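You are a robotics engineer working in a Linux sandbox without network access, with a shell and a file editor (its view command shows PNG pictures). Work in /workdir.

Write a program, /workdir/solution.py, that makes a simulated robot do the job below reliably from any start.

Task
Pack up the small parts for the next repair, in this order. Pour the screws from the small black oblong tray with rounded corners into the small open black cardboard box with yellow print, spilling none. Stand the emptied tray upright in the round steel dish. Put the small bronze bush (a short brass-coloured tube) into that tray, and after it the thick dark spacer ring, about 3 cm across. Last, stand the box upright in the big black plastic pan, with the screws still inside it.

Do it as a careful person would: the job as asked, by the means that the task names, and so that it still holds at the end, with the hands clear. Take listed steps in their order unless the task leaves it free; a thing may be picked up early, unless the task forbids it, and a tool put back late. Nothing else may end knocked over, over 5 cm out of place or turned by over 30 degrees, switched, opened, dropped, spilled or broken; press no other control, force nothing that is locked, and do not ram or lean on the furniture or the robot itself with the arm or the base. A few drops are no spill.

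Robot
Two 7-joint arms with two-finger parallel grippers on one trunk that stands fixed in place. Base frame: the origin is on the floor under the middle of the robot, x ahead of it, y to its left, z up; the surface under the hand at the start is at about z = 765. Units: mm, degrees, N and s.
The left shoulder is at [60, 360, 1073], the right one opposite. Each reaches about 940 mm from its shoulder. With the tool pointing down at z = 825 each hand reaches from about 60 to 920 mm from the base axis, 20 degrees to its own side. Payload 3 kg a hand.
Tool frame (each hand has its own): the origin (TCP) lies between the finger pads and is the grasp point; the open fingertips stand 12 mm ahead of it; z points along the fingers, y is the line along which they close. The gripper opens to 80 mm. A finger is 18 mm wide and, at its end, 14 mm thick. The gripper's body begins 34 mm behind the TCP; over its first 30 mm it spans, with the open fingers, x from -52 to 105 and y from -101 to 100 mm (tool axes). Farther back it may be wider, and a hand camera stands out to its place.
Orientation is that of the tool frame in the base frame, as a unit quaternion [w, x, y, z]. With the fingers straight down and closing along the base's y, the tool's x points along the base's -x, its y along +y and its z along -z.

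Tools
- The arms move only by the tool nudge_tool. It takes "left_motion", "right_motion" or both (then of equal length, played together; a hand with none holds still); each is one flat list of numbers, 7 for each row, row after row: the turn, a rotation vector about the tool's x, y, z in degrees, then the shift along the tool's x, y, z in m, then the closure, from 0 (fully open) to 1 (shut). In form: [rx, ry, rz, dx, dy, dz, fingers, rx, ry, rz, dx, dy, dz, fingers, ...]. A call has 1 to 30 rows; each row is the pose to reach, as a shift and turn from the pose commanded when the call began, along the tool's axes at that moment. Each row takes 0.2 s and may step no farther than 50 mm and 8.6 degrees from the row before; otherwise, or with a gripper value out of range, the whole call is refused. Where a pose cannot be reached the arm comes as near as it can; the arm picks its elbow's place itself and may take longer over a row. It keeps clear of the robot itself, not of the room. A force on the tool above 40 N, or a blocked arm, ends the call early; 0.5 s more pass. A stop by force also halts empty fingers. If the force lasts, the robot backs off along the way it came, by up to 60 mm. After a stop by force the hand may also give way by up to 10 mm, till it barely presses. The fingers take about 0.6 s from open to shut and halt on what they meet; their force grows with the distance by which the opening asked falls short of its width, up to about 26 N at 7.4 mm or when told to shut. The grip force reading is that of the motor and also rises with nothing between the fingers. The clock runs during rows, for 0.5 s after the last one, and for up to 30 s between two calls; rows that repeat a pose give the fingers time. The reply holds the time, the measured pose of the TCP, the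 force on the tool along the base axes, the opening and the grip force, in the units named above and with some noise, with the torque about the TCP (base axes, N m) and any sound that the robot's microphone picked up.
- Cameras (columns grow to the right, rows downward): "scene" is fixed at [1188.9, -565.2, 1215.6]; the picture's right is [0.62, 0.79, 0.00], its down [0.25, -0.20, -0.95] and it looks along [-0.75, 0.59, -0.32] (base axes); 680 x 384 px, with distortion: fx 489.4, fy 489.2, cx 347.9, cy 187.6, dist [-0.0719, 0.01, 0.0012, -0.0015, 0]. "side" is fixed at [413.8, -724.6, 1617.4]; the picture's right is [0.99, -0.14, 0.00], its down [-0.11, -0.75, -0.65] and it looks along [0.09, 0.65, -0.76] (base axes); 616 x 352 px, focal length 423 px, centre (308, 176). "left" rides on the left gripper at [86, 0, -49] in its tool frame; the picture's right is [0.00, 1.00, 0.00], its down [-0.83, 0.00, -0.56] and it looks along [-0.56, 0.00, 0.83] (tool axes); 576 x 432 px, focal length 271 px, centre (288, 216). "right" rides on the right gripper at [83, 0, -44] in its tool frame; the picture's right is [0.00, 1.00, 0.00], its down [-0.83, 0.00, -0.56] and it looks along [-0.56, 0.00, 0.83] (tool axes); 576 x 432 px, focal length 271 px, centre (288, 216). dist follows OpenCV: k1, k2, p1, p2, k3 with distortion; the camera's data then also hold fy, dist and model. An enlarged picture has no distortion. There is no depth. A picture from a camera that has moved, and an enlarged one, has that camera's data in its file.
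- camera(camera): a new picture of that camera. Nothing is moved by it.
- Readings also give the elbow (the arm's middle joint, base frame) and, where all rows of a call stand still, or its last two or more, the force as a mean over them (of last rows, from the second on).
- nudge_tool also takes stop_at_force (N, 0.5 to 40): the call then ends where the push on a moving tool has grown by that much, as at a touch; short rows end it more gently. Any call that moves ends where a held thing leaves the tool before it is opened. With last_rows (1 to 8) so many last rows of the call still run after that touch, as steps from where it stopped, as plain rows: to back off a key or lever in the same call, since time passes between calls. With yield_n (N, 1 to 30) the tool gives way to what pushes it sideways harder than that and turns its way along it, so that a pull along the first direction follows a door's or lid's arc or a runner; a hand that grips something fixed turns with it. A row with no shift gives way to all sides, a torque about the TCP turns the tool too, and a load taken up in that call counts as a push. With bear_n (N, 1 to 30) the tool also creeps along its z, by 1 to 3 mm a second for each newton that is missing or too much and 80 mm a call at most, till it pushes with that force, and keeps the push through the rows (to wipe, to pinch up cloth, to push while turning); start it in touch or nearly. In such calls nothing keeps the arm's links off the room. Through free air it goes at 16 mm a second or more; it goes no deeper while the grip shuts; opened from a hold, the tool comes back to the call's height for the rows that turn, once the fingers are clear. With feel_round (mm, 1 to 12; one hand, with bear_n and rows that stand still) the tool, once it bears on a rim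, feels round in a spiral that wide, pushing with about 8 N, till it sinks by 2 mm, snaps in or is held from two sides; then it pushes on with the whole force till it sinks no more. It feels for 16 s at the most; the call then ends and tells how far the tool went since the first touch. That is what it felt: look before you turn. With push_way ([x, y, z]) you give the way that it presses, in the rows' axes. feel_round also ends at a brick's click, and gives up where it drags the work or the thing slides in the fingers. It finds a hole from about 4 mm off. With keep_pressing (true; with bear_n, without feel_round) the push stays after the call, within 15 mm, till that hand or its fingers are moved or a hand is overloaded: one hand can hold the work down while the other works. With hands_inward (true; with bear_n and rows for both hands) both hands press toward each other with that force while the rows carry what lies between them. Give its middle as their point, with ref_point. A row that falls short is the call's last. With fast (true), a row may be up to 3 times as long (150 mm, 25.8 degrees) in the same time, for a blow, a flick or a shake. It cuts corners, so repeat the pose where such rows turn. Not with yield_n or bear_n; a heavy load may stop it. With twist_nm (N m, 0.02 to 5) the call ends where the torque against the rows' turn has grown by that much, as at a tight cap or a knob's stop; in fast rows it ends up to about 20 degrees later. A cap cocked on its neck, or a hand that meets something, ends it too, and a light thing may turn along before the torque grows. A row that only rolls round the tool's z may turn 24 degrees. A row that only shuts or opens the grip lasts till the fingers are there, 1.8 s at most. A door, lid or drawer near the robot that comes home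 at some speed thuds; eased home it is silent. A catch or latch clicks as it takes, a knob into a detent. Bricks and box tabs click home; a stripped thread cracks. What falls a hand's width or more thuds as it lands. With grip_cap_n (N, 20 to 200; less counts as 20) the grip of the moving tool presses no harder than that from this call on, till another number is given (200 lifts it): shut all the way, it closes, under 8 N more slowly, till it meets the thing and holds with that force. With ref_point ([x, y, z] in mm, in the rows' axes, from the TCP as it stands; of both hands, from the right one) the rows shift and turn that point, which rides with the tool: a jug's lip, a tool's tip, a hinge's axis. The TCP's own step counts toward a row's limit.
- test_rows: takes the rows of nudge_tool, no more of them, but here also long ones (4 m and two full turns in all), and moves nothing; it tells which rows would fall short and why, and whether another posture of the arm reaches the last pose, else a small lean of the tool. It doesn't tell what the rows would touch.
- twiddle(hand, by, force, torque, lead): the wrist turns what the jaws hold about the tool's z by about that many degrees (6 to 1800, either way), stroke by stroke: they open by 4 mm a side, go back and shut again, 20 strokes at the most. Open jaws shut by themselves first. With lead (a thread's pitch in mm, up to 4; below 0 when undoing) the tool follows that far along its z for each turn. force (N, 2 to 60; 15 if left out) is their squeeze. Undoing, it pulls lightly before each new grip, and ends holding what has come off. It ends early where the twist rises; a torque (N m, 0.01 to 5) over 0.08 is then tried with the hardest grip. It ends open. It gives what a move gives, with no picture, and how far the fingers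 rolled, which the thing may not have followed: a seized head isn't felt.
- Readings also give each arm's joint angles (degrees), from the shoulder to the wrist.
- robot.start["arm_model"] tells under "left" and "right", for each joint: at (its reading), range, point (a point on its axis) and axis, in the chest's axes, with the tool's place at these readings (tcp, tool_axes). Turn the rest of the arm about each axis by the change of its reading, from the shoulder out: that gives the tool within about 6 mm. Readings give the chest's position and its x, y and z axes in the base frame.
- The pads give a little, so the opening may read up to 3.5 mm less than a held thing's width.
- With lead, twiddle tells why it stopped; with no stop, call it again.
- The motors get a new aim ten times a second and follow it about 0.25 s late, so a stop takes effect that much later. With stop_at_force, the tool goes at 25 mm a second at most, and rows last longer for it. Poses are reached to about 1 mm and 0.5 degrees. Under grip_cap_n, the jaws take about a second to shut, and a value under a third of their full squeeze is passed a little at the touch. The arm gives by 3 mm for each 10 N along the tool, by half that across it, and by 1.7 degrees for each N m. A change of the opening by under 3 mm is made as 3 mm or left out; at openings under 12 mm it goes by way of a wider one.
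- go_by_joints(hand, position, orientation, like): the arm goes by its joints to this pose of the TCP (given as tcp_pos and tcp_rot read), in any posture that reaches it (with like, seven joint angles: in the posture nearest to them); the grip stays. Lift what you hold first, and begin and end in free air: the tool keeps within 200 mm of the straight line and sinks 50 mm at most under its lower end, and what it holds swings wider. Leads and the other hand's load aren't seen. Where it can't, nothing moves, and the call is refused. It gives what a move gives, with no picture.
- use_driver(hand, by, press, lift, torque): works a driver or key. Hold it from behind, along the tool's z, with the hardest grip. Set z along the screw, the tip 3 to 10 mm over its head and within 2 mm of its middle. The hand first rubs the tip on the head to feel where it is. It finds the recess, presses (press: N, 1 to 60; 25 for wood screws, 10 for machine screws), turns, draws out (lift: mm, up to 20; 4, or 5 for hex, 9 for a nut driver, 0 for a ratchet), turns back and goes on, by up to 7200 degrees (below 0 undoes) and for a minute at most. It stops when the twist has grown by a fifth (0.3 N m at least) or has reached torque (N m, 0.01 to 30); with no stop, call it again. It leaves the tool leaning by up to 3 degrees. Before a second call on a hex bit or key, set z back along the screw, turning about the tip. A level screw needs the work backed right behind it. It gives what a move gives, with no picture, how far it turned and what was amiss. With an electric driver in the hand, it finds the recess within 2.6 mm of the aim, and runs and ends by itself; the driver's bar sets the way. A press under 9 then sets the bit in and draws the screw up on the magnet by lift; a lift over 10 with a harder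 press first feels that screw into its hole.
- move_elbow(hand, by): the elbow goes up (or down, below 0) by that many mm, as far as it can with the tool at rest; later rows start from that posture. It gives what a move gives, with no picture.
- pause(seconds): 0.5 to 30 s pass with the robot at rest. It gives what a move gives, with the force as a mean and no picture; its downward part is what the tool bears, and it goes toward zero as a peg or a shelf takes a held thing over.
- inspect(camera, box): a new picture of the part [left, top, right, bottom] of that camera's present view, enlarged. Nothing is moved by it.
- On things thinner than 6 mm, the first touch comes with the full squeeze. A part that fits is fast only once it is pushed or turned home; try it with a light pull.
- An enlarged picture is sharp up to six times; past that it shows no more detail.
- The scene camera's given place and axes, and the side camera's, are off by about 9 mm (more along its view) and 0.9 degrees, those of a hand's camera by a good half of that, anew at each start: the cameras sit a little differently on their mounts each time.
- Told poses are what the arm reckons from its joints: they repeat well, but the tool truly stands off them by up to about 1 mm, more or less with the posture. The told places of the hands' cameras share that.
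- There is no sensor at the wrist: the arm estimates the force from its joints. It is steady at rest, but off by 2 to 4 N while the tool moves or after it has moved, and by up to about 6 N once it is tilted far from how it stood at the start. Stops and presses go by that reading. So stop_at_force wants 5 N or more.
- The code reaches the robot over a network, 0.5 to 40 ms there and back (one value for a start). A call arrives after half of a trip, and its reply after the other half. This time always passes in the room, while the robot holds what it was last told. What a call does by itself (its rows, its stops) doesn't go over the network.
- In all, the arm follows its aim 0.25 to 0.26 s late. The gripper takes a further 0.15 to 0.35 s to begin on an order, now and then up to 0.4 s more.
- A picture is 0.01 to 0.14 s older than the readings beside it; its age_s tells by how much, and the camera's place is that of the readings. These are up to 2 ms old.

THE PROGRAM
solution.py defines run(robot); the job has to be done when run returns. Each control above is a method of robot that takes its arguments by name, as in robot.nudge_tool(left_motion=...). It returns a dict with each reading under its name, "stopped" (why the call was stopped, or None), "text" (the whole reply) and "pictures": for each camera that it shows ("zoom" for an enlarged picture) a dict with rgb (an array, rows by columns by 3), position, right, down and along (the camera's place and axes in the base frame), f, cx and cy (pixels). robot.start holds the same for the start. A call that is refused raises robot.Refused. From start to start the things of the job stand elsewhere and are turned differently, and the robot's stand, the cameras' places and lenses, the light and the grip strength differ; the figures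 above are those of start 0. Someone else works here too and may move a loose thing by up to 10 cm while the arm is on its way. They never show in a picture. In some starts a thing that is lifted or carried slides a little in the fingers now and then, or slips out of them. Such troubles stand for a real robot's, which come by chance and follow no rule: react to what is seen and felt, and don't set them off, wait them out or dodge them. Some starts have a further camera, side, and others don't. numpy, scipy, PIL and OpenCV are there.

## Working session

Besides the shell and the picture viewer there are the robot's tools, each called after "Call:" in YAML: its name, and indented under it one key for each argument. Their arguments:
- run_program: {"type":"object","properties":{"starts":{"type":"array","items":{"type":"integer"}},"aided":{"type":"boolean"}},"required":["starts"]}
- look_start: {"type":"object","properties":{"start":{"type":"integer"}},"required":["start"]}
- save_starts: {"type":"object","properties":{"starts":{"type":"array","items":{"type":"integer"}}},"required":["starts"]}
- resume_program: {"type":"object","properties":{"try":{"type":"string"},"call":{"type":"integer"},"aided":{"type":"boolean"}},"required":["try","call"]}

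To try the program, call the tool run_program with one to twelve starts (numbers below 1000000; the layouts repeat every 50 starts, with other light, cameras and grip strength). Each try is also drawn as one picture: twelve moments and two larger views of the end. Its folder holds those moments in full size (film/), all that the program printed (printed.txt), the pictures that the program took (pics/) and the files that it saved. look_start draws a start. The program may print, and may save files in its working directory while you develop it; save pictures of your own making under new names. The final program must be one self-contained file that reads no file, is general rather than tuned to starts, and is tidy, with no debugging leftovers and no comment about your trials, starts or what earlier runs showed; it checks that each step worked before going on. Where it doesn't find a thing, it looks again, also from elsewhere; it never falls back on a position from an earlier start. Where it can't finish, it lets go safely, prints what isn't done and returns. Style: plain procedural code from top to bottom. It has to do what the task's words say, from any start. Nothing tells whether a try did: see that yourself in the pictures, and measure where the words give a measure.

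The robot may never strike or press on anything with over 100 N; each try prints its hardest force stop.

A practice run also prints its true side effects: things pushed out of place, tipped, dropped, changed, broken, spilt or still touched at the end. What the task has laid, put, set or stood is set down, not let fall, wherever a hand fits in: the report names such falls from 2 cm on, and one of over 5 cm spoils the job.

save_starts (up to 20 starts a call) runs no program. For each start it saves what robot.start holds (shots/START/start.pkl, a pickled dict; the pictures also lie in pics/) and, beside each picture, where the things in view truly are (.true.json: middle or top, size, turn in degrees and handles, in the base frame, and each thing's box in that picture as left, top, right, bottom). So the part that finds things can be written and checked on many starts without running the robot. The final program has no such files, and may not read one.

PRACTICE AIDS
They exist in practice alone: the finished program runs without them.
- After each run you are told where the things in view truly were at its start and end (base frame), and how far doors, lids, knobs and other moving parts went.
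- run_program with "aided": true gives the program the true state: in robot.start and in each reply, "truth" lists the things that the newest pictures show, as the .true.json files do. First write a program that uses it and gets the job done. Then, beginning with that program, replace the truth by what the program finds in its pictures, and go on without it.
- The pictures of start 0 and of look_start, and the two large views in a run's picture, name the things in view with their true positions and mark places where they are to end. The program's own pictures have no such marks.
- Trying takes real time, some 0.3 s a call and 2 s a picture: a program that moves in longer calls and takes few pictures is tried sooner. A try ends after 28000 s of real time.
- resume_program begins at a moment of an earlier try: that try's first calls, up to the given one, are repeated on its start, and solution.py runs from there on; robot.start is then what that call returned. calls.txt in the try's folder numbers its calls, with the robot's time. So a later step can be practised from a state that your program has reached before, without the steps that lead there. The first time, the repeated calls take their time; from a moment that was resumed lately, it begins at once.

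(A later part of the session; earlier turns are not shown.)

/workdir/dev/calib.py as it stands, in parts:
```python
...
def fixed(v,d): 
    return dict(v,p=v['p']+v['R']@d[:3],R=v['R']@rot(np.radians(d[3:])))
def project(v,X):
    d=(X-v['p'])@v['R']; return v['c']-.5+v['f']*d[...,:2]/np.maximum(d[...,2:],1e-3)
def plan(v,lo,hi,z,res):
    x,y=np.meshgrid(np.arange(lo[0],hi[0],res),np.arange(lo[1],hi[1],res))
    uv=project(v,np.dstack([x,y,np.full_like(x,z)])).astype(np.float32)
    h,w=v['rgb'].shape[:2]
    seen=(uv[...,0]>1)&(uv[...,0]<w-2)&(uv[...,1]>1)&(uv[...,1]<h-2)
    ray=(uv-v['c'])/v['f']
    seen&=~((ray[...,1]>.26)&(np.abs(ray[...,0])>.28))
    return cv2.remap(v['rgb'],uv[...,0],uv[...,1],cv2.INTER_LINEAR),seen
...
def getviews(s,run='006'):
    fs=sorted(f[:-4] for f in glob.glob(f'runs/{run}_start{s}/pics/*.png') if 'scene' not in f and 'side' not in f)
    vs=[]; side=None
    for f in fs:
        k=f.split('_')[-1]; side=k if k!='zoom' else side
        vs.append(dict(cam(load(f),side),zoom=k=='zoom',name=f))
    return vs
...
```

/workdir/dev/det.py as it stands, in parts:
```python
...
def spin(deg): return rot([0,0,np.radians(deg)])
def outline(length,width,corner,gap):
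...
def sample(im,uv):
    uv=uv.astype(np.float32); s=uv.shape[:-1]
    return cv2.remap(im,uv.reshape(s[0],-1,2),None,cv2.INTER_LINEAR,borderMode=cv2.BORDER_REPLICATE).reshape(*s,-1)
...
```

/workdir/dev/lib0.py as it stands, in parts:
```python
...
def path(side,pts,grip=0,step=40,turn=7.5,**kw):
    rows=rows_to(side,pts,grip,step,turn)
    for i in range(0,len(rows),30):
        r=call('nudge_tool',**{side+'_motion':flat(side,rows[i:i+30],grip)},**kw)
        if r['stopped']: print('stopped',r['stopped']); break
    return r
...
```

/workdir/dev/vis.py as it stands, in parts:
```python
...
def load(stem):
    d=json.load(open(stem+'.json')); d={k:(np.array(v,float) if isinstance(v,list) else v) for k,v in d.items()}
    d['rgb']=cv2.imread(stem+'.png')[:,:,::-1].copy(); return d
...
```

View /tmp/a.png

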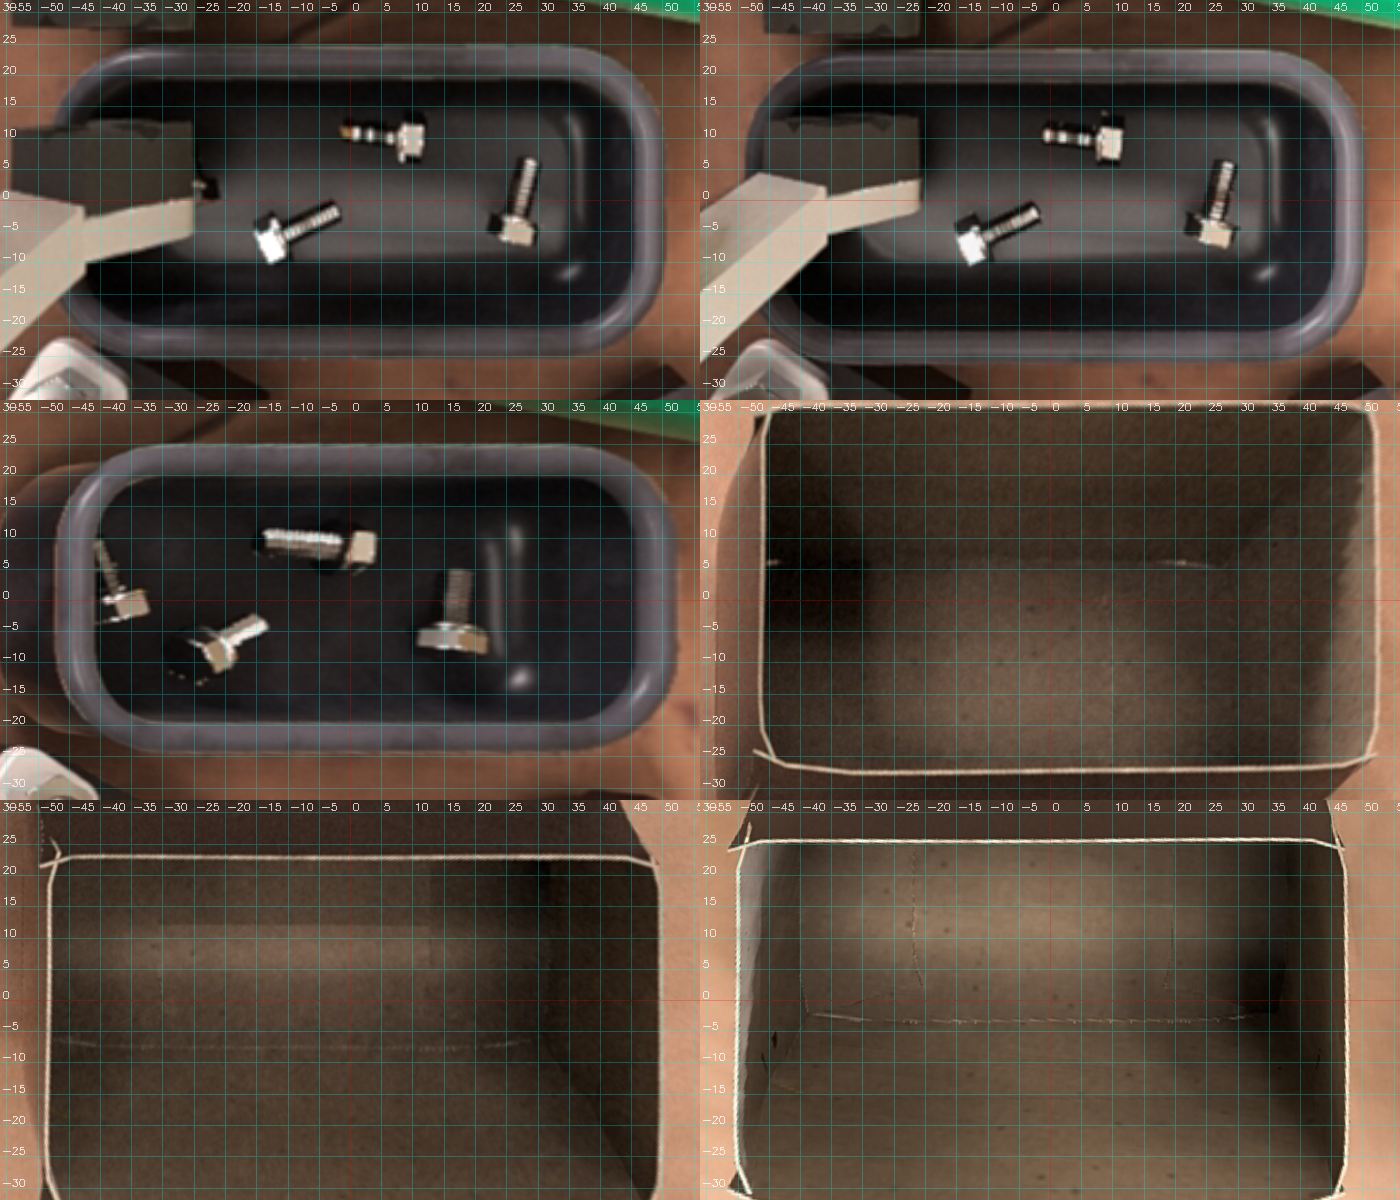

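```bash
cd /workdir; cat > dev/det2.py <<'E'
import sys; sys.path.insert(0,'dev')
from det import *
# length, width, corner radius, rim height, rim breadth, map cell
SHAPES={'tray':(97.3,48.8,16,22.5,4.4,1.5),'box':(94.5,56,4,54,0,2),'dish':(149.5,149.5,74.75,42,0,2.5),
        'pan':(224,165,33,58.5,0,3),'ring':(33.6,33.6,16.8,12,4.8,1.2),'bush':(17.7,17.7,8.85,18,4,1)}
NAMES={'tray':'screw tray','box':'box of wood screws','dish':'steel parts dish','pan':'drain pan','ring':'spacer ring','bush':'bronze bush'}
def search(name,views,lo,hi,foot,count=6):
    length,width,corner,height,rim,res=SHAPES[name]
    lo=np.array(lo[:2])-length/2-10; hi=np.array(hi[:2])+length/2+10
    ways=np.radians(np.arange(0,180,15)); total=0; seen_by=0
    for v in views:
        im,seen=plan(dict(v,rgb=v['rgb'] if v['f']<300 else cv2.GaussianBlur(v['rgb'],(0,0),res*v['f']/500)),lo,hi,foot+height,res)
        if not seen.any(): continue
        im=np.log(cv2.GaussianBlur(im.astype(np.float32),(0,0),.8)+15)
        gy,gx=np.gradient(im,axis=(0,1))
        xx,xy,yy=(gx*gx).sum(2),(gx*gy).sum(2),(gy*gy).sum(2)
        power=np.sqrt(xx+yy); way=.5*np.arctan2(2*xy,xx-yy)
        total=total+np.array([seen*power/(power+.1)*(np.cos(way-np.float32(w))**8-.25) for w in ways])
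        seen_by=seen_by+seen.astype(np.float32)
    if np.isscalar(total): return []
    maps=total/np.maximum(seen_by,1)*(seen_by/(seen_by+.3))
    pts,nrm=outline(length,width,corner,(length+width)/28)
    if rim: pts,nrm=np.r_[pts,pts-rim*nrm],np.r_[nrm,nrm]
    m=int(np.hypot(length,width)/2/res)+2; h,w=maps.shape[1:]
    maps=np.pad(maps,((0,0),(m,m),(m,m)))
    yaws=np.arange(0,180,4) if length>width else [0]
    best=np.full((h,w),-1.,np.float32); turn=np.zeros((h,w))
    for yaw in yaws:
        at=np.rint(pts@spin(yaw).T/res).astype(int)+m
        way=np.rint((np.degrees(np.arctan2(nrm[:,1],nrm[:,0]))+yaw)/15).astype(int)%12
        score=np.zeros((h,w),np.float32)
        for k,(i,j,_) in zip(way,at): score+=maps[k,j:j+h,i:i+w]
        score/=len(pts); turn[score>best]=yaw; best=np.maximum(best,score)
    out=[]
    for _ in range(count):
        j,i=np.unravel_index(best.argmax(),best.shape)
        out.append((float(best[j,i]),np.r_[lo+res*np.array([i,j]),foot],turn[j,i]))
        cv2.circle(best,(int(i),int(j)),int(width/2/res),-1,-1)
    return out
def tones(name,views,p,yaw):
    length,width,corner,height,rim,res=SHAPES[name]
    pts,nrm=outline(length,width,corner,(length+width)/28); out=[]
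    zones=[pts*.5,pts-nrm*max(rim/2,0 if rim else 5),pts+nrm*(6+length/20)]
    for v in views:
        uv=np.array([project(v,z@spin(yaw).T+p+[0,0,height]) for z in zones]); ok=inview(v,uv).all(0)
        if ok.mean()>.6:
            c=np.log(np.median(sample(v['rgb'],uv)[:,ok],axis=1)+10)
            out.append(np.r_[(c[:2]-c[2]).mean(1),(c[:2]-c[2])@[1,0,-1],(c[:2]-c[2])@[-.5,1,-.5]])
    return np.median(out,0) if out else np.full(6,np.nan)
def inview(v,uv):
    h,w=v['rgb'].shape[:2]; ray=(uv-v['c'])/v['f']
    return (uv.min(-1)>1)&(uv[...,0]<w-2)&(uv[...,1]<h-2)&~((ray[...,1]>.26)&(np.abs(ray[...,0])>.28))
if __name__=='__main__':
    D=pickle.load(open('dev/D.pkl','rb')); np.set_printoptions(suppress=True,linewidth=200,precision=2)
    for name in sys.argv[1:]:
      print(name)
      for s in range(1,13):
        vs=[fixed(v,D[s][:6] if v['side']=='left' else D[s][6:]) for v in getviews(s)][2:10]; T=pickle.load(open(f'runs/006_start{s}/T.pkl','rb'))
        t=T[NAMES[name]]; t0=time.time()
        c=search(name,vs,(200,-620),(950,620),t['foot_top_z'][0],3); dt=time.time()-t0
        k=int(np.argmin([np.linalg.norm(x[1][:2]-t['centre'][:2]) for x in c])); o=c[0 if k else 1]
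        print(s,'rank',k,'%.2f'%c[k][0],(c[k][1][:2]-t['centre'][:2]).round(0),round((c[k][2]-t['yaw']+90)%180-90) if name in('tray','box','pan') else '',tones(name,vs,*c[k][1:]),'| %.2f'%o[0],o[1][:2].round(),tones(name,vs,*o[1:]),'%.0fs'%dt)
E
python3 dev/det2.py tray box dish pan ring bush
```

```text
tray
1 rank 0 0.46 [0. 0.] 0 [-0.82  0.25 -0.41 -0.41 -0.07 -0.07] | 0.31 [917. 178.] [-0.38 -0.36  1.15  0.41 -0.81 -0.23] 4s
2 rank 0 0.46 [-1. -1.] 0 [-0.84  0.21 -0.36 -0.42 -0.08 -0.08] | 0.32 [866. 178.] [-0.45 -0.42 -0.11  0.23  0.06 -0.12] 4s
3 rank 0 0.44 [ 2. -0.] 0 [-0.74  0.27 -0.35 -0.33 -0.09 -0.09] | 0.32 [918.  77.] [-0.43 -0.38  0.81  0.57 -0.69 -0.25] 4s
4 rank 0 0.46 [1. 1.] 0 [-0.75  0.31 -0.39 -0.39 -0.08 -0.1 ] | 0.29 [867. 130.] [-0.5  -0.42  0.38  0.4  -0.33 -0.13] 4s
5 rank 0 0.43 [0. 0.] 0 [-0.79  0.23 -0.43 -0.44 -0.06 -0.07] | 0.31 [918. 176.] [-0.41 -0.47  0.8   0.34 -0.66 -0.15] 4s
6 rank 0 0.48 [0. 2.] 0 [-0.8   0.33 -0.36 -0.4  -0.05 -0.05] | 0.32 [917. 179.] [-0.4  -0.34  0.53  0.41 -0.39 -0.29] 4s
7 rank 0 0.44 [-1. -1.] 0 [-0.72  0.23 -0.37 -0.39 -0.11 -0.08] | 0.30 [867. 127.] [-0.38 -0.41  1.    0.69 -0.71 -0.3 ] 4s
8 rank 0 0.46 [0. 0.] 0 [-0.82  0.15 -0.44 -0.49 -0.04 -0.07] | 0.31 [918. 179.] [-0.37 -0.36  0.86  0.39 -0.71 -0.13] 4s
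9 rank 0 0.45 [ 0. -1.] 0 [-0.79  0.25 -0.35 -0.35 -0.09 -0.08] | 0.33 [918. 127.] [-0.26 -0.36  0.84  0.65 -0.67 -0.28] 4s
10 rank 0 0.45 [-1.  0.] 0 [-0.78  0.2  -0.39 -0.5  -0.05 -0.06] | 0.32 [918. 176.] [-0.37 -0.37  0.82  0.3  -0.66 -0.12] 4s
11 rank 0 0.45 [ 0. -0.] 0 [-0.67  0.35 -0.38 -0.39 -0.08 -0.09] | 0.34 [918.  77.] [-0.44 -0.42  0.74  0.45 -0.7  -0.25] 5s
12 rank 0 0.46 [ 0. -0.] 0 [-0.74  0.29 -0.37 -0.38 -0.11 -0.09] | 0.34 [918.  77.] [-0.36 -0.31  0.93  0.4  -0.78 -0.18] 4s
box
1 rank 0 0.38 [ 2. -2.] 1 [-1.06 -1.08 -0.08 -0.04  0.06  0.04] | 0.30 [893. 167.] [-0.8  -0.54  0.47 -0.34 -0.32  0.17] 2s
2 rank 0 0.37 [ 4. -3.] 1 [-0.5  -0.39  0.37  0.36  0.05  0.03] | 0.29 [853. 163.] [-0.38 -0.45 -0.52 -0.39  0.26  0.31] 2s
3 rank 1 0.29 [-1. -2.] 2 [-0.55 -0.64 -0.09 -0.07  0.03  0.03] | 0.29 [899.  75.] [-0.26 -0.08  0.45  0.02 -0.23  0.02] 2s
4 rank 0 0.45 [ 1. -0.] 0 [-1.   -1.03 -0.1  -0.02  0.03  0.04] | 0.28 [917.  75.] [-0.54 -0.17 -0.47 -0.25  0.16  0.06] 2s
5 rank 0 0.39 [ 1. -1.] 0 [-0.74 -0.95 -0.06 -0.05  0.03  0.04] | 0.30 [893. 167.] [-0.69 -0.44  0.19 -0.32 -0.37  0.22] 2s
6 rank 0 0.34 [-0. -3.] 0 [-0.72 -0.81 -0.07 -0.08  0.04  0.03] | 0.31 [893. 169.] [-0.88 -0.52  0.4  -0.34 -0.43  0.21] 2s
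7 rank 0 0.40 [ 2. -2.] 2 [-0.88 -1.01 -0.04 -0.03  0.05  0.06] | 0.28 [855. 119.] [-0.21 -0.3  -0.27 -0.65  0.06  0.38] 2s
8 rank 0 0.44 [ 1. -2.] -1 [-0.69 -0.81 -0.13 -0.12  0.03  0.04] | 0.30 [893. 167.] [-0.74 -0.48  0.3  -0.39 -0.33  0.27] 2s
9 rank 0 0.40 [-1. -3.] 1 [-0.49 -0.59 -0.15 -0.14  0.02  0.02] | 0.29 [899. 121.] [-0.11 -0.    0.25  0.12 -0.13  0.02] 2s
10 rank 0 0.41 [-0.  1.] 1 [-1.1  -1.06 -0.03  0.05  0.04  0.05] | 0.29 [885. 173.] [-0.48 -0.18 -0.65 -0.32  0.39  0.39] 2s
11 rank 0 0.42 [ 4. -2.] -2 [-0.8  -0.75 -0.12 -0.1   0.04  0.05] | 0.30 [899.  75.] [-0.03 -0.14  0.34 -0.11 -0.28  0.09] 2s
12 rank 0 0.38 [ 2. -2.] 0 [-0.56 -0.79 -0.1  -0.13  0.04  0.02] | 0.30 [899.  75.] [-0.16 -0.07  0.34 -0.02 -0.23  0.05] 2s
dish
1 rank 0 0.33 [ 0. -1.]  [-0.12 -0.18 -0.28 -0.27  0.03  0.03] | 0.16 [623. 308.] [-0.71 -0.25 -0.2   0.    0.05  0.  ] 1s
2 rank 0 0.36 [-1. -3.]  [-0.16 -0.11 -0.25 -0.24  0.05  0.04] | 0.17 [575. 315.] [-0.62 -0.3  -0.27 -0.    0.   -0.  ] 1s
3 rank 0 0.33 [ 0. -1.]  [-0.13 -0.25 -0.27 -0.24  0.02  0.03] | 0.19 [625. 200.] [-0.81 -0.51 -0.28 -0.03  0.03  0.  ] 1s
4 rank 0 0.38 [ 0. -2.]  [-0.18 -0.26 -0.26 -0.24  0.02  0.02] | 0.19 [575. 265.] [-0.54 -0.15 -0.2   0.02  0.03  0.02] 1s
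5 rank 0 0.39 [-2. -4.]  [-0.01 -0.04 -0.25 -0.23  0.01  0.01] | 0.16 [630. 318.] [-0.59 -0.12 -0.21 -0.05  0.03  0.02] 1s
6 rank 0 0.39 [-2. -1.]  [-0.14 -0.16 -0.27 -0.22  0.03  0.03] | 0.16 [620. 310.] [-0.75 -0.26 -0.19  0.1   0.03  0.01] 1s
7 rank 0 0.35 [-3. -3.]  [ 0.17  0.08 -0.26 -0.21  0.03  0.03] | 0.18 [583. 268.] [-0.56 -0.19 -0.2   0.1   0.05  0.03] 1s
8 rank 0 0.35 [-1. -1.]  [-0.09 -0.19 -0.27 -0.25  0.03  0.03] | 0.17 [620. 313.] [-0.73 -0.33 -0.18 -0.    0.01  0.01] 1s
9 rank 0 0.33 [-1. -4.]  [-0.07 -0.17 -0.28 -0.25  0.02  0.02] | 0.17 [620. 260.] [-0.82 -0.36 -0.27 -0.02  0.    0.03] 1s
10 rank 0 0.37 [-0. -2.]  [-0.13 -0.23 -0.26 -0.26  0.03  0.03] | 0.16 [630. 318.] [-0.53 -0.34 -0.19 -0.01  0.03  0.08] 1s
11 rank 0 0.36 [-1. -2.]  [-0.06 -0.15 -0.25 -0.22  0.04  0.04] | 0.20 [623. 200.] [-0.87 -0.62 -0.28 -0.14  0.02 -0.  ] 1s
12 rank 0 0.36 [ 0. -1.]  [-0.13 -0.25 -0.25 -0.2   0.02  0.02] | 0.20 [623. 200.] [-0.8  -0.62 -0.25 -0.06  0.02  0.  ] 1s
pan
1 rank 0 0.41 [1. 0.] 1 [-1.21 -1.21 -0.2  -0.17 -0.04 -0.  ] | 0.20 [957. 188.] [-0.38  0.01 -1.36 -0.86  0.8   0.55] 1s
2 rank 0 0.42 [ 1. -3.] 1 [-1.1  -0.97 -0.15 -0.21  0.02  0.03] | 0.21 [903. 188.] [-0.31 -0.04 -1.58 -0.48  0.9   0.3 ] 1s
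3 rank 0 0.43 [ 1. -3.] -2 [-1.23 -1.26 -0.14 -0.11 -0.01 -0.01] | 0.25 [963. 107.] [-0.51 -0.17 -0.77 -1.67  0.65  1.03] 1s
4 rank 0 0.49 [1. 1.] 2 [-1.38 -1.16 -0.15 -0.12  0.01 -0.  ] | 0.22 [912. 146.] [-0.47 -0.01 -0.94 -0.91  0.66  0.57] 1s
5 rank 0 0.45 [2. 2.] 2 [-1.09 -1.12 -0.21 -0.15  0.01 -0.02] | 0.23 [963. 191.] [-0.39  0.04 -1.19 -1.35  0.66  0.75] 1s
6 rank 0 0.43 [ 0. -1.] -1 [-0.63 -0.8  -0.31 -0.22  0.   -0.01] | 0.23 [957. 188.] [-0.39 -0.01 -1.41 -0.93  0.74  0.58] 1s
7 rank 0 0.46 [ 1. -1.] 1 [-1.22 -1.1  -0.15 -0.15 -0.02 -0.02] | 0.22 [915. 149.] [-0.4   0.08 -1.07 -1.2   0.65  0.68] 1s
8 rank 0 0.46 [-1. -1.] -1 [-1.17 -1.14 -0.27 -0.12  0.   -0.01] | 0.22 [960. 188.] [-0.39  0.07 -1.19 -1.02  0.67  0.55] 1s
9 rank 0 0.47 [-1. -2.] -1 [-1.24 -1.15 -0.23 -0.23 -0.01  0.01] | 0.25 [957. 146.] [-0.46  0.04 -1.27 -1.28  0.78  0.76] 1s
10 rank 0 0.42 [1. 2.] 2 [-1.3  -1.2  -0.16 -0.13 -0.02 -0.01] | 0.22 [957. 188.] [-0.27  0.06 -1.07 -0.88  0.54  0.56] 1s
11 rank 0 0.43 [-2. -2.] 1 [-1.23 -1.24 -0.17 -0.12  0.   -0.01] | 0.26 [960. 107.] [-0.49 -0.07 -0.91 -1.54  0.62  1.  ] 1s
12 rank 0 0.45 [2. 1.] -2 [-1.23 -1.17 -0.19 -0.14 -0.01 -0.01] | 0.26 [960. 107.] [-0.51 -0.14 -1.08 -1.58  0.7   0.96] 1s
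ring
1 rank 0 0.33 [0. 0.]  [-0.92 -0.75 -0.08 -0.25 -0.02 -0.07] | 0.24 [801. 200.] [ 0.02 -0.42  0.08  0.08 -0.02 -0.01] 4s
2 rank 0 0.36 [-0. -1.]  [-1.39 -0.8  -0.03 -0.2  -0.02 -0.06] | 0.23 [750. 199.] [ 0.02 -0.39  0.1   0.08 -0.01 -0.01] 4s
3 rank 0 0.39 [-0.  1.]  [-1.23 -0.66 -0.07 -0.24 -0.03 -0.04] | 0.25 [801. 100.] [ 0.02 -0.21  0.09  0.05 -0.01 -0.03] 4s
4 rank 0 0.33 [-1.  2.]  [-0.85 -0.74  0.02 -0.26  0.   -0.03] | 0.23 [749. 151.] [ 0.03 -0.19  0.08  0.03 -0.01 -0.02] 4s
5 rank 0 0.31 [-1. -1.]  [-0.87 -0.77 -0.07 -0.24 -0.02 -0.05] | 0.27 [801. 202.] [ 0.01 -0.35  0.09  0.1  -0.01 -0.01] 4s
6 rank 0 0.36 [-1.  2.]  [-0.79 -0.8  -0.07 -0.28 -0.02 -0.06] | 0.23 [801. 202.] [ 0.01 -0.34  0.09  0.06 -0.02 -0.01] 5s
7 rank 0 0.37 [-1. -1.]  [-0.84 -0.83 -0.07 -0.19  0.   -0.05] | 0.23 [749. 149.] [ 0.   -0.21  0.11  0.08 -0.01 -0.03] 4s
8 rank 0 0.31 [-1. -0.]  [-0.81 -0.77 -0.02 -0.23 -0.01 -0.04] | 0.24 [801. 200.] [ 0.   -0.34  0.09  0.06 -0.02 -0.03] 4s
9 rank 0 0.35 [-1. -0.]  [-0.81 -0.79 -0.02 -0.23 -0.02 -0.05] | 0.22 [798. 150.] [ 0.02 -0.27  0.1   0.06 -0.01 -0.01] 5s
10 rank 0 0.32 [-1.  0.]  [-0.87 -0.8  -0.   -0.22  0.01 -0.06] | 0.26 [800. 202.] [ 0.   -0.35  0.08  0.07 -0.02 -0.04] 5s
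11 rank 0 0.36 [0. 1.]  [-0.84 -0.7  -0.07 -0.24 -0.01 -0.05] | 0.24 [800. 100.] [-0.   -0.28  0.11  0.07 -0.02 -0.02] 5s
12 rank 0 0.31 [-1.  0.]  [-0.75 -0.86 -0.02 -0.15  0.01 -0.05] | 0.25 [800. 100.] [ 0.   -0.21  0.09  0.06 -0.02 -0.02] 5s
bush
1 rank 1 0.37 [ 0. -1.]  [-0.99 -0.47  0.57  0.24  0.17  0.11] | 0.37 [798. 341.] [0.61 1.04 0.06 0.03 0.06 0.05] 6s
2 rank 0 0.38 [ 0. -1.]  [-0.99 -0.43  0.46  0.29  0.11  0.09] | 0.28 [746. 339.] [0.57 0.56 0.03 0.04 0.07 0.06] 6s
3 rank 0 0.42 [0. 0.]  [-1.35 -0.52  0.52  0.26  0.05  0.08] | 0.36 [798. 239.] [0.58 0.91 0.06 0.02 0.09 0.08] 7s
4 rank 0 0.39 [0. 0.]  [-1.04 -0.49  0.51  0.3   0.13  0.09] | 0.29 [746. 291.] [0.54 0.52 0.05 0.03 0.07 0.04] 6s
5 rank 0 0.39 [1. 0.]  [-1.03 -0.41  0.55  0.31  0.14  0.11] | 0.34 [797. 340.] [0.54 0.74 0.06 0.05 0.09 0.07] 8s
6 rank 0 0.40 [-1.  1.]  [-1.14 -0.46  0.44  0.3   0.1   0.11] | 0.39 [797. 343.] [0.39 1.03 0.05 0.02 0.03 0.03] 7s
7 rank 0 0.35 [-1. -1.]  [-0.09  0.36  0.09 -0.08  0.08  0.03] | 0.31 [745. 289.] [0.61 0.54 0.04 0.02 0.08 0.07] 6s
8 rank 0 0.38 [ 0. -1.]  [-0.96 -0.45  0.55  0.29  0.13  0.08] | 0.38 [798. 341.] [0.62 0.79 0.06 0.05 0.09 0.07] 6s
9 rank 0 0.42 [-1. -1.]  [-1.12 -0.54  0.49  0.29  0.12  0.1 ] | 0.39 [797. 289.] [0.6  0.85 0.04 0.04 0.09 0.09] 6s
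10 rank 0 0.39 [-1.  0.]  [-1.05 -0.44  0.55  0.29  0.15  0.11] | 0.35 [797. 341.] [0.61 0.91 0.06 0.03 0.09 0.09] 6s
11 rank 0 0.40 [ 1. -1.]  [-1.05 -0.46  0.48  0.27  0.12  0.08] | 0.33 [798. 239.] [0.64 0.62 0.05 0.   0.08 0.08] 6s
12 rank 1 0.37 [ 1. -1.]  [-1.07 -0.42  0.54  0.32  0.12  0.1 ] | 0.38 [797. 239.] [ 0.62  1.02  0.07 -0.01  0.09  0.1 ] 6s
```

```bash
cd /workdir
ls dev; sed -n 1,200p dev/calib.py | head -5
```

```text
D.pkl
calib.py
det.py
det2.py
lib0.py
ls_truth.py
mont.py
sweep.py
vis.py
import sys; sys.path.insert(0,'dev')
import numpy as np, cv2, glob, pickle, time
from scipy.optimize import least_squares
from vis import load
TABLE=760.
```

```bash
cd /workdir && ls dev runs && cat dev/lib0.py
```

```text
dev:
D.pkl
calib.py
det.py
det2.py
lib0.py
ls_truth.py
mont.py
sweep.py
vis.py

runs:
004_start0
005_start0
006_start1
006_start10
006_start11
006_start12
006_start2
006_start3
006_start4
006_start5
006_start6
006_start7
006_start8
006_start9
007_start3
008_start3
import numpy as np, cv2, pickle
from scipy.spatial.transform import Rotation as Rot
S={}
def pose(side):
    r=S['last']; w,x,y,z=r[side+'_tcp_rot']
    return np.array(r[side+'_tcp_pos'],float), Rot.from_quat([x,y,z,w]).as_matrix()
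def quat(R):
    x,y,z,w=Rot.from_matrix(R).as_quat(); return [float(w),float(x),float(y),float(z)]
def tool(heading,lean=0.0):
    # heading: way the camera looks (tool -x); lean>0 tips tool z toward heading
    return Rot.from_euler('z',heading,degrees=True).as_matrix()@Rot.from_euler('y',180-lean,degrees=True).as_matrix()
def rows_to(side,path,grip,step=40,turn=7.5):
    p0,R0=pose(side); rows=[]; p,R=p0,R0
    for p1,R1 in path:
        p1=np.array(p1,float)
        rv=Rot.from_matrix(R.T@R1).as_rotvec()
        n=int(max(1,np.ceil(np.linalg.norm(p1-p)/step),np.ceil(np.degrees(np.linalg.norm(rv))/turn)))
        for k in range(1,n+1):
            rows.append((p+(p1-p)*k/n,R@Rot.from_rotvec(rv*k/n).as_matrix()))
        p,R=p1,R1
    return rows
def flat(side,rows,grip):
    p0,R0=pose(side); out=[]
    for p,R in rows:
        out+=list(Rot.from_matrix(R0.T@R).as_rotvec(degrees=True))+list(R0.T@(p-p0)/1000)+[grip]
    return [float(v) for v in out]
def move(side,p,R,grip=0,step=40,turn=7.5,**kw):
    rows=rows_to(side,[(p,R)],grip,step,turn)
    for i in range(0,len(rows),30):
        r=S['robot'].nudge_tool(**{side+'_motion':flat(side,rows[i:i+30],grip)},**kw); S['last']=r
        if r['stopped']: print('stopped',r['stopped']); break
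    return r
def truth(r):
    return {t['name']:t for t in r['truth']} if isinstance(r['truth'],list) else r['truth']
def rot(v):
    return cv2.Rodrigues(np.asarray(v,float))[0]
def rotvec(R):
    return Rot.from_matrix(R).as_rotvec()
def frames(side,q):
    m=S['model'][side]; R=np.eye(3); t=np.array(S['chest'],float); ax=[];pt=[];Ts=[]
    for a,p,d in zip(m['axis'],m['point'],np.radians(np.array(q)-m['at'])):
        ax.append(R@a); pt.append(R@p+t); D=rot(ax[-1]*d)
        R=D@R; t=D@(t-pt[-1])+pt[-1]; Ts.append((R,t))
    return np.array(ax),np.array(pt),R@m['tcp']+t,R@np.array(m['tool_axes']).T,Ts
def ik(side,q,p,R,iters=30):
    lim=np.array(S['model'][side]['range']); q=np.array(q,float)
    for _ in range(iters):
        ax,pt,p0,R0,_T=frames(side,q)
        e=np.r_[(p-p0)/300,rotvec(R@R0.T)]
        if np.abs(e).max()<1e-3: return q,True
        J=np.r_[np.cross(ax,p0-pt).T/300,ax.T]
        dq=np.degrees(J.T@np.linalg.solve(J@J.T+1e-3*np.eye(6),e))
        q=np.clip(q+dq/max(1,np.abs(dq).max()/15),lim[:,0],lim[:,1])
    return q,False
def init(robot):
    S['robot']=robot; S['last']=robot.start; S['model']=robot.start['arm_model']; S['chest']=robot.start['chest position']
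def joints(side): return np.array(S['last'][side+'_joint angles'])
def call(name,**kw):
    r=getattr(S['robot'],name)(**kw)
    if 'left_tcp_pos' in r: S['last']=r
    return r
def shot(side,c=None,half=48):
    r=call('camera',camera=side); P=r['pictures'][side]
    if c is not None:
        d=np.array(c)-P['position']; u=P['cx']+P['f']*d@P['right']/(d@P['along']); v=P['cy']+P['f']*d@P['down']/(d@P['along'])
        u=np.clip(u,half,2*P['cx']-half-1); v=np.clip(v,half*.75,2*P['cy']-half*.75-1)
        call('inspect',camera=side,box=[int(u-half),int(v-half*.75),int(u+half),int(v+half*.75)])
    return r
def path(side,pts,grip=0,step=40,turn=7.5,**kw):
    rows=rows_to(side,pts,grip,step,turn)
    for i in range(0,len(rows),30):
        r=call('nudge_tool',**{side+'_motion':flat(side,rows[i:i+30],grip)},**kw)
        if r['stopped']: print('stopped',r['stopped']); break
    return r
def state(side,tag=''):
    r=S['last']; print(tag,r['clock'],r[side+'_tcp_pos'],'F',r[side+'_force'],'open',r[side+'_opening'],r[side+'_finger_force'],'q',r[side+'_joint angles'])
```

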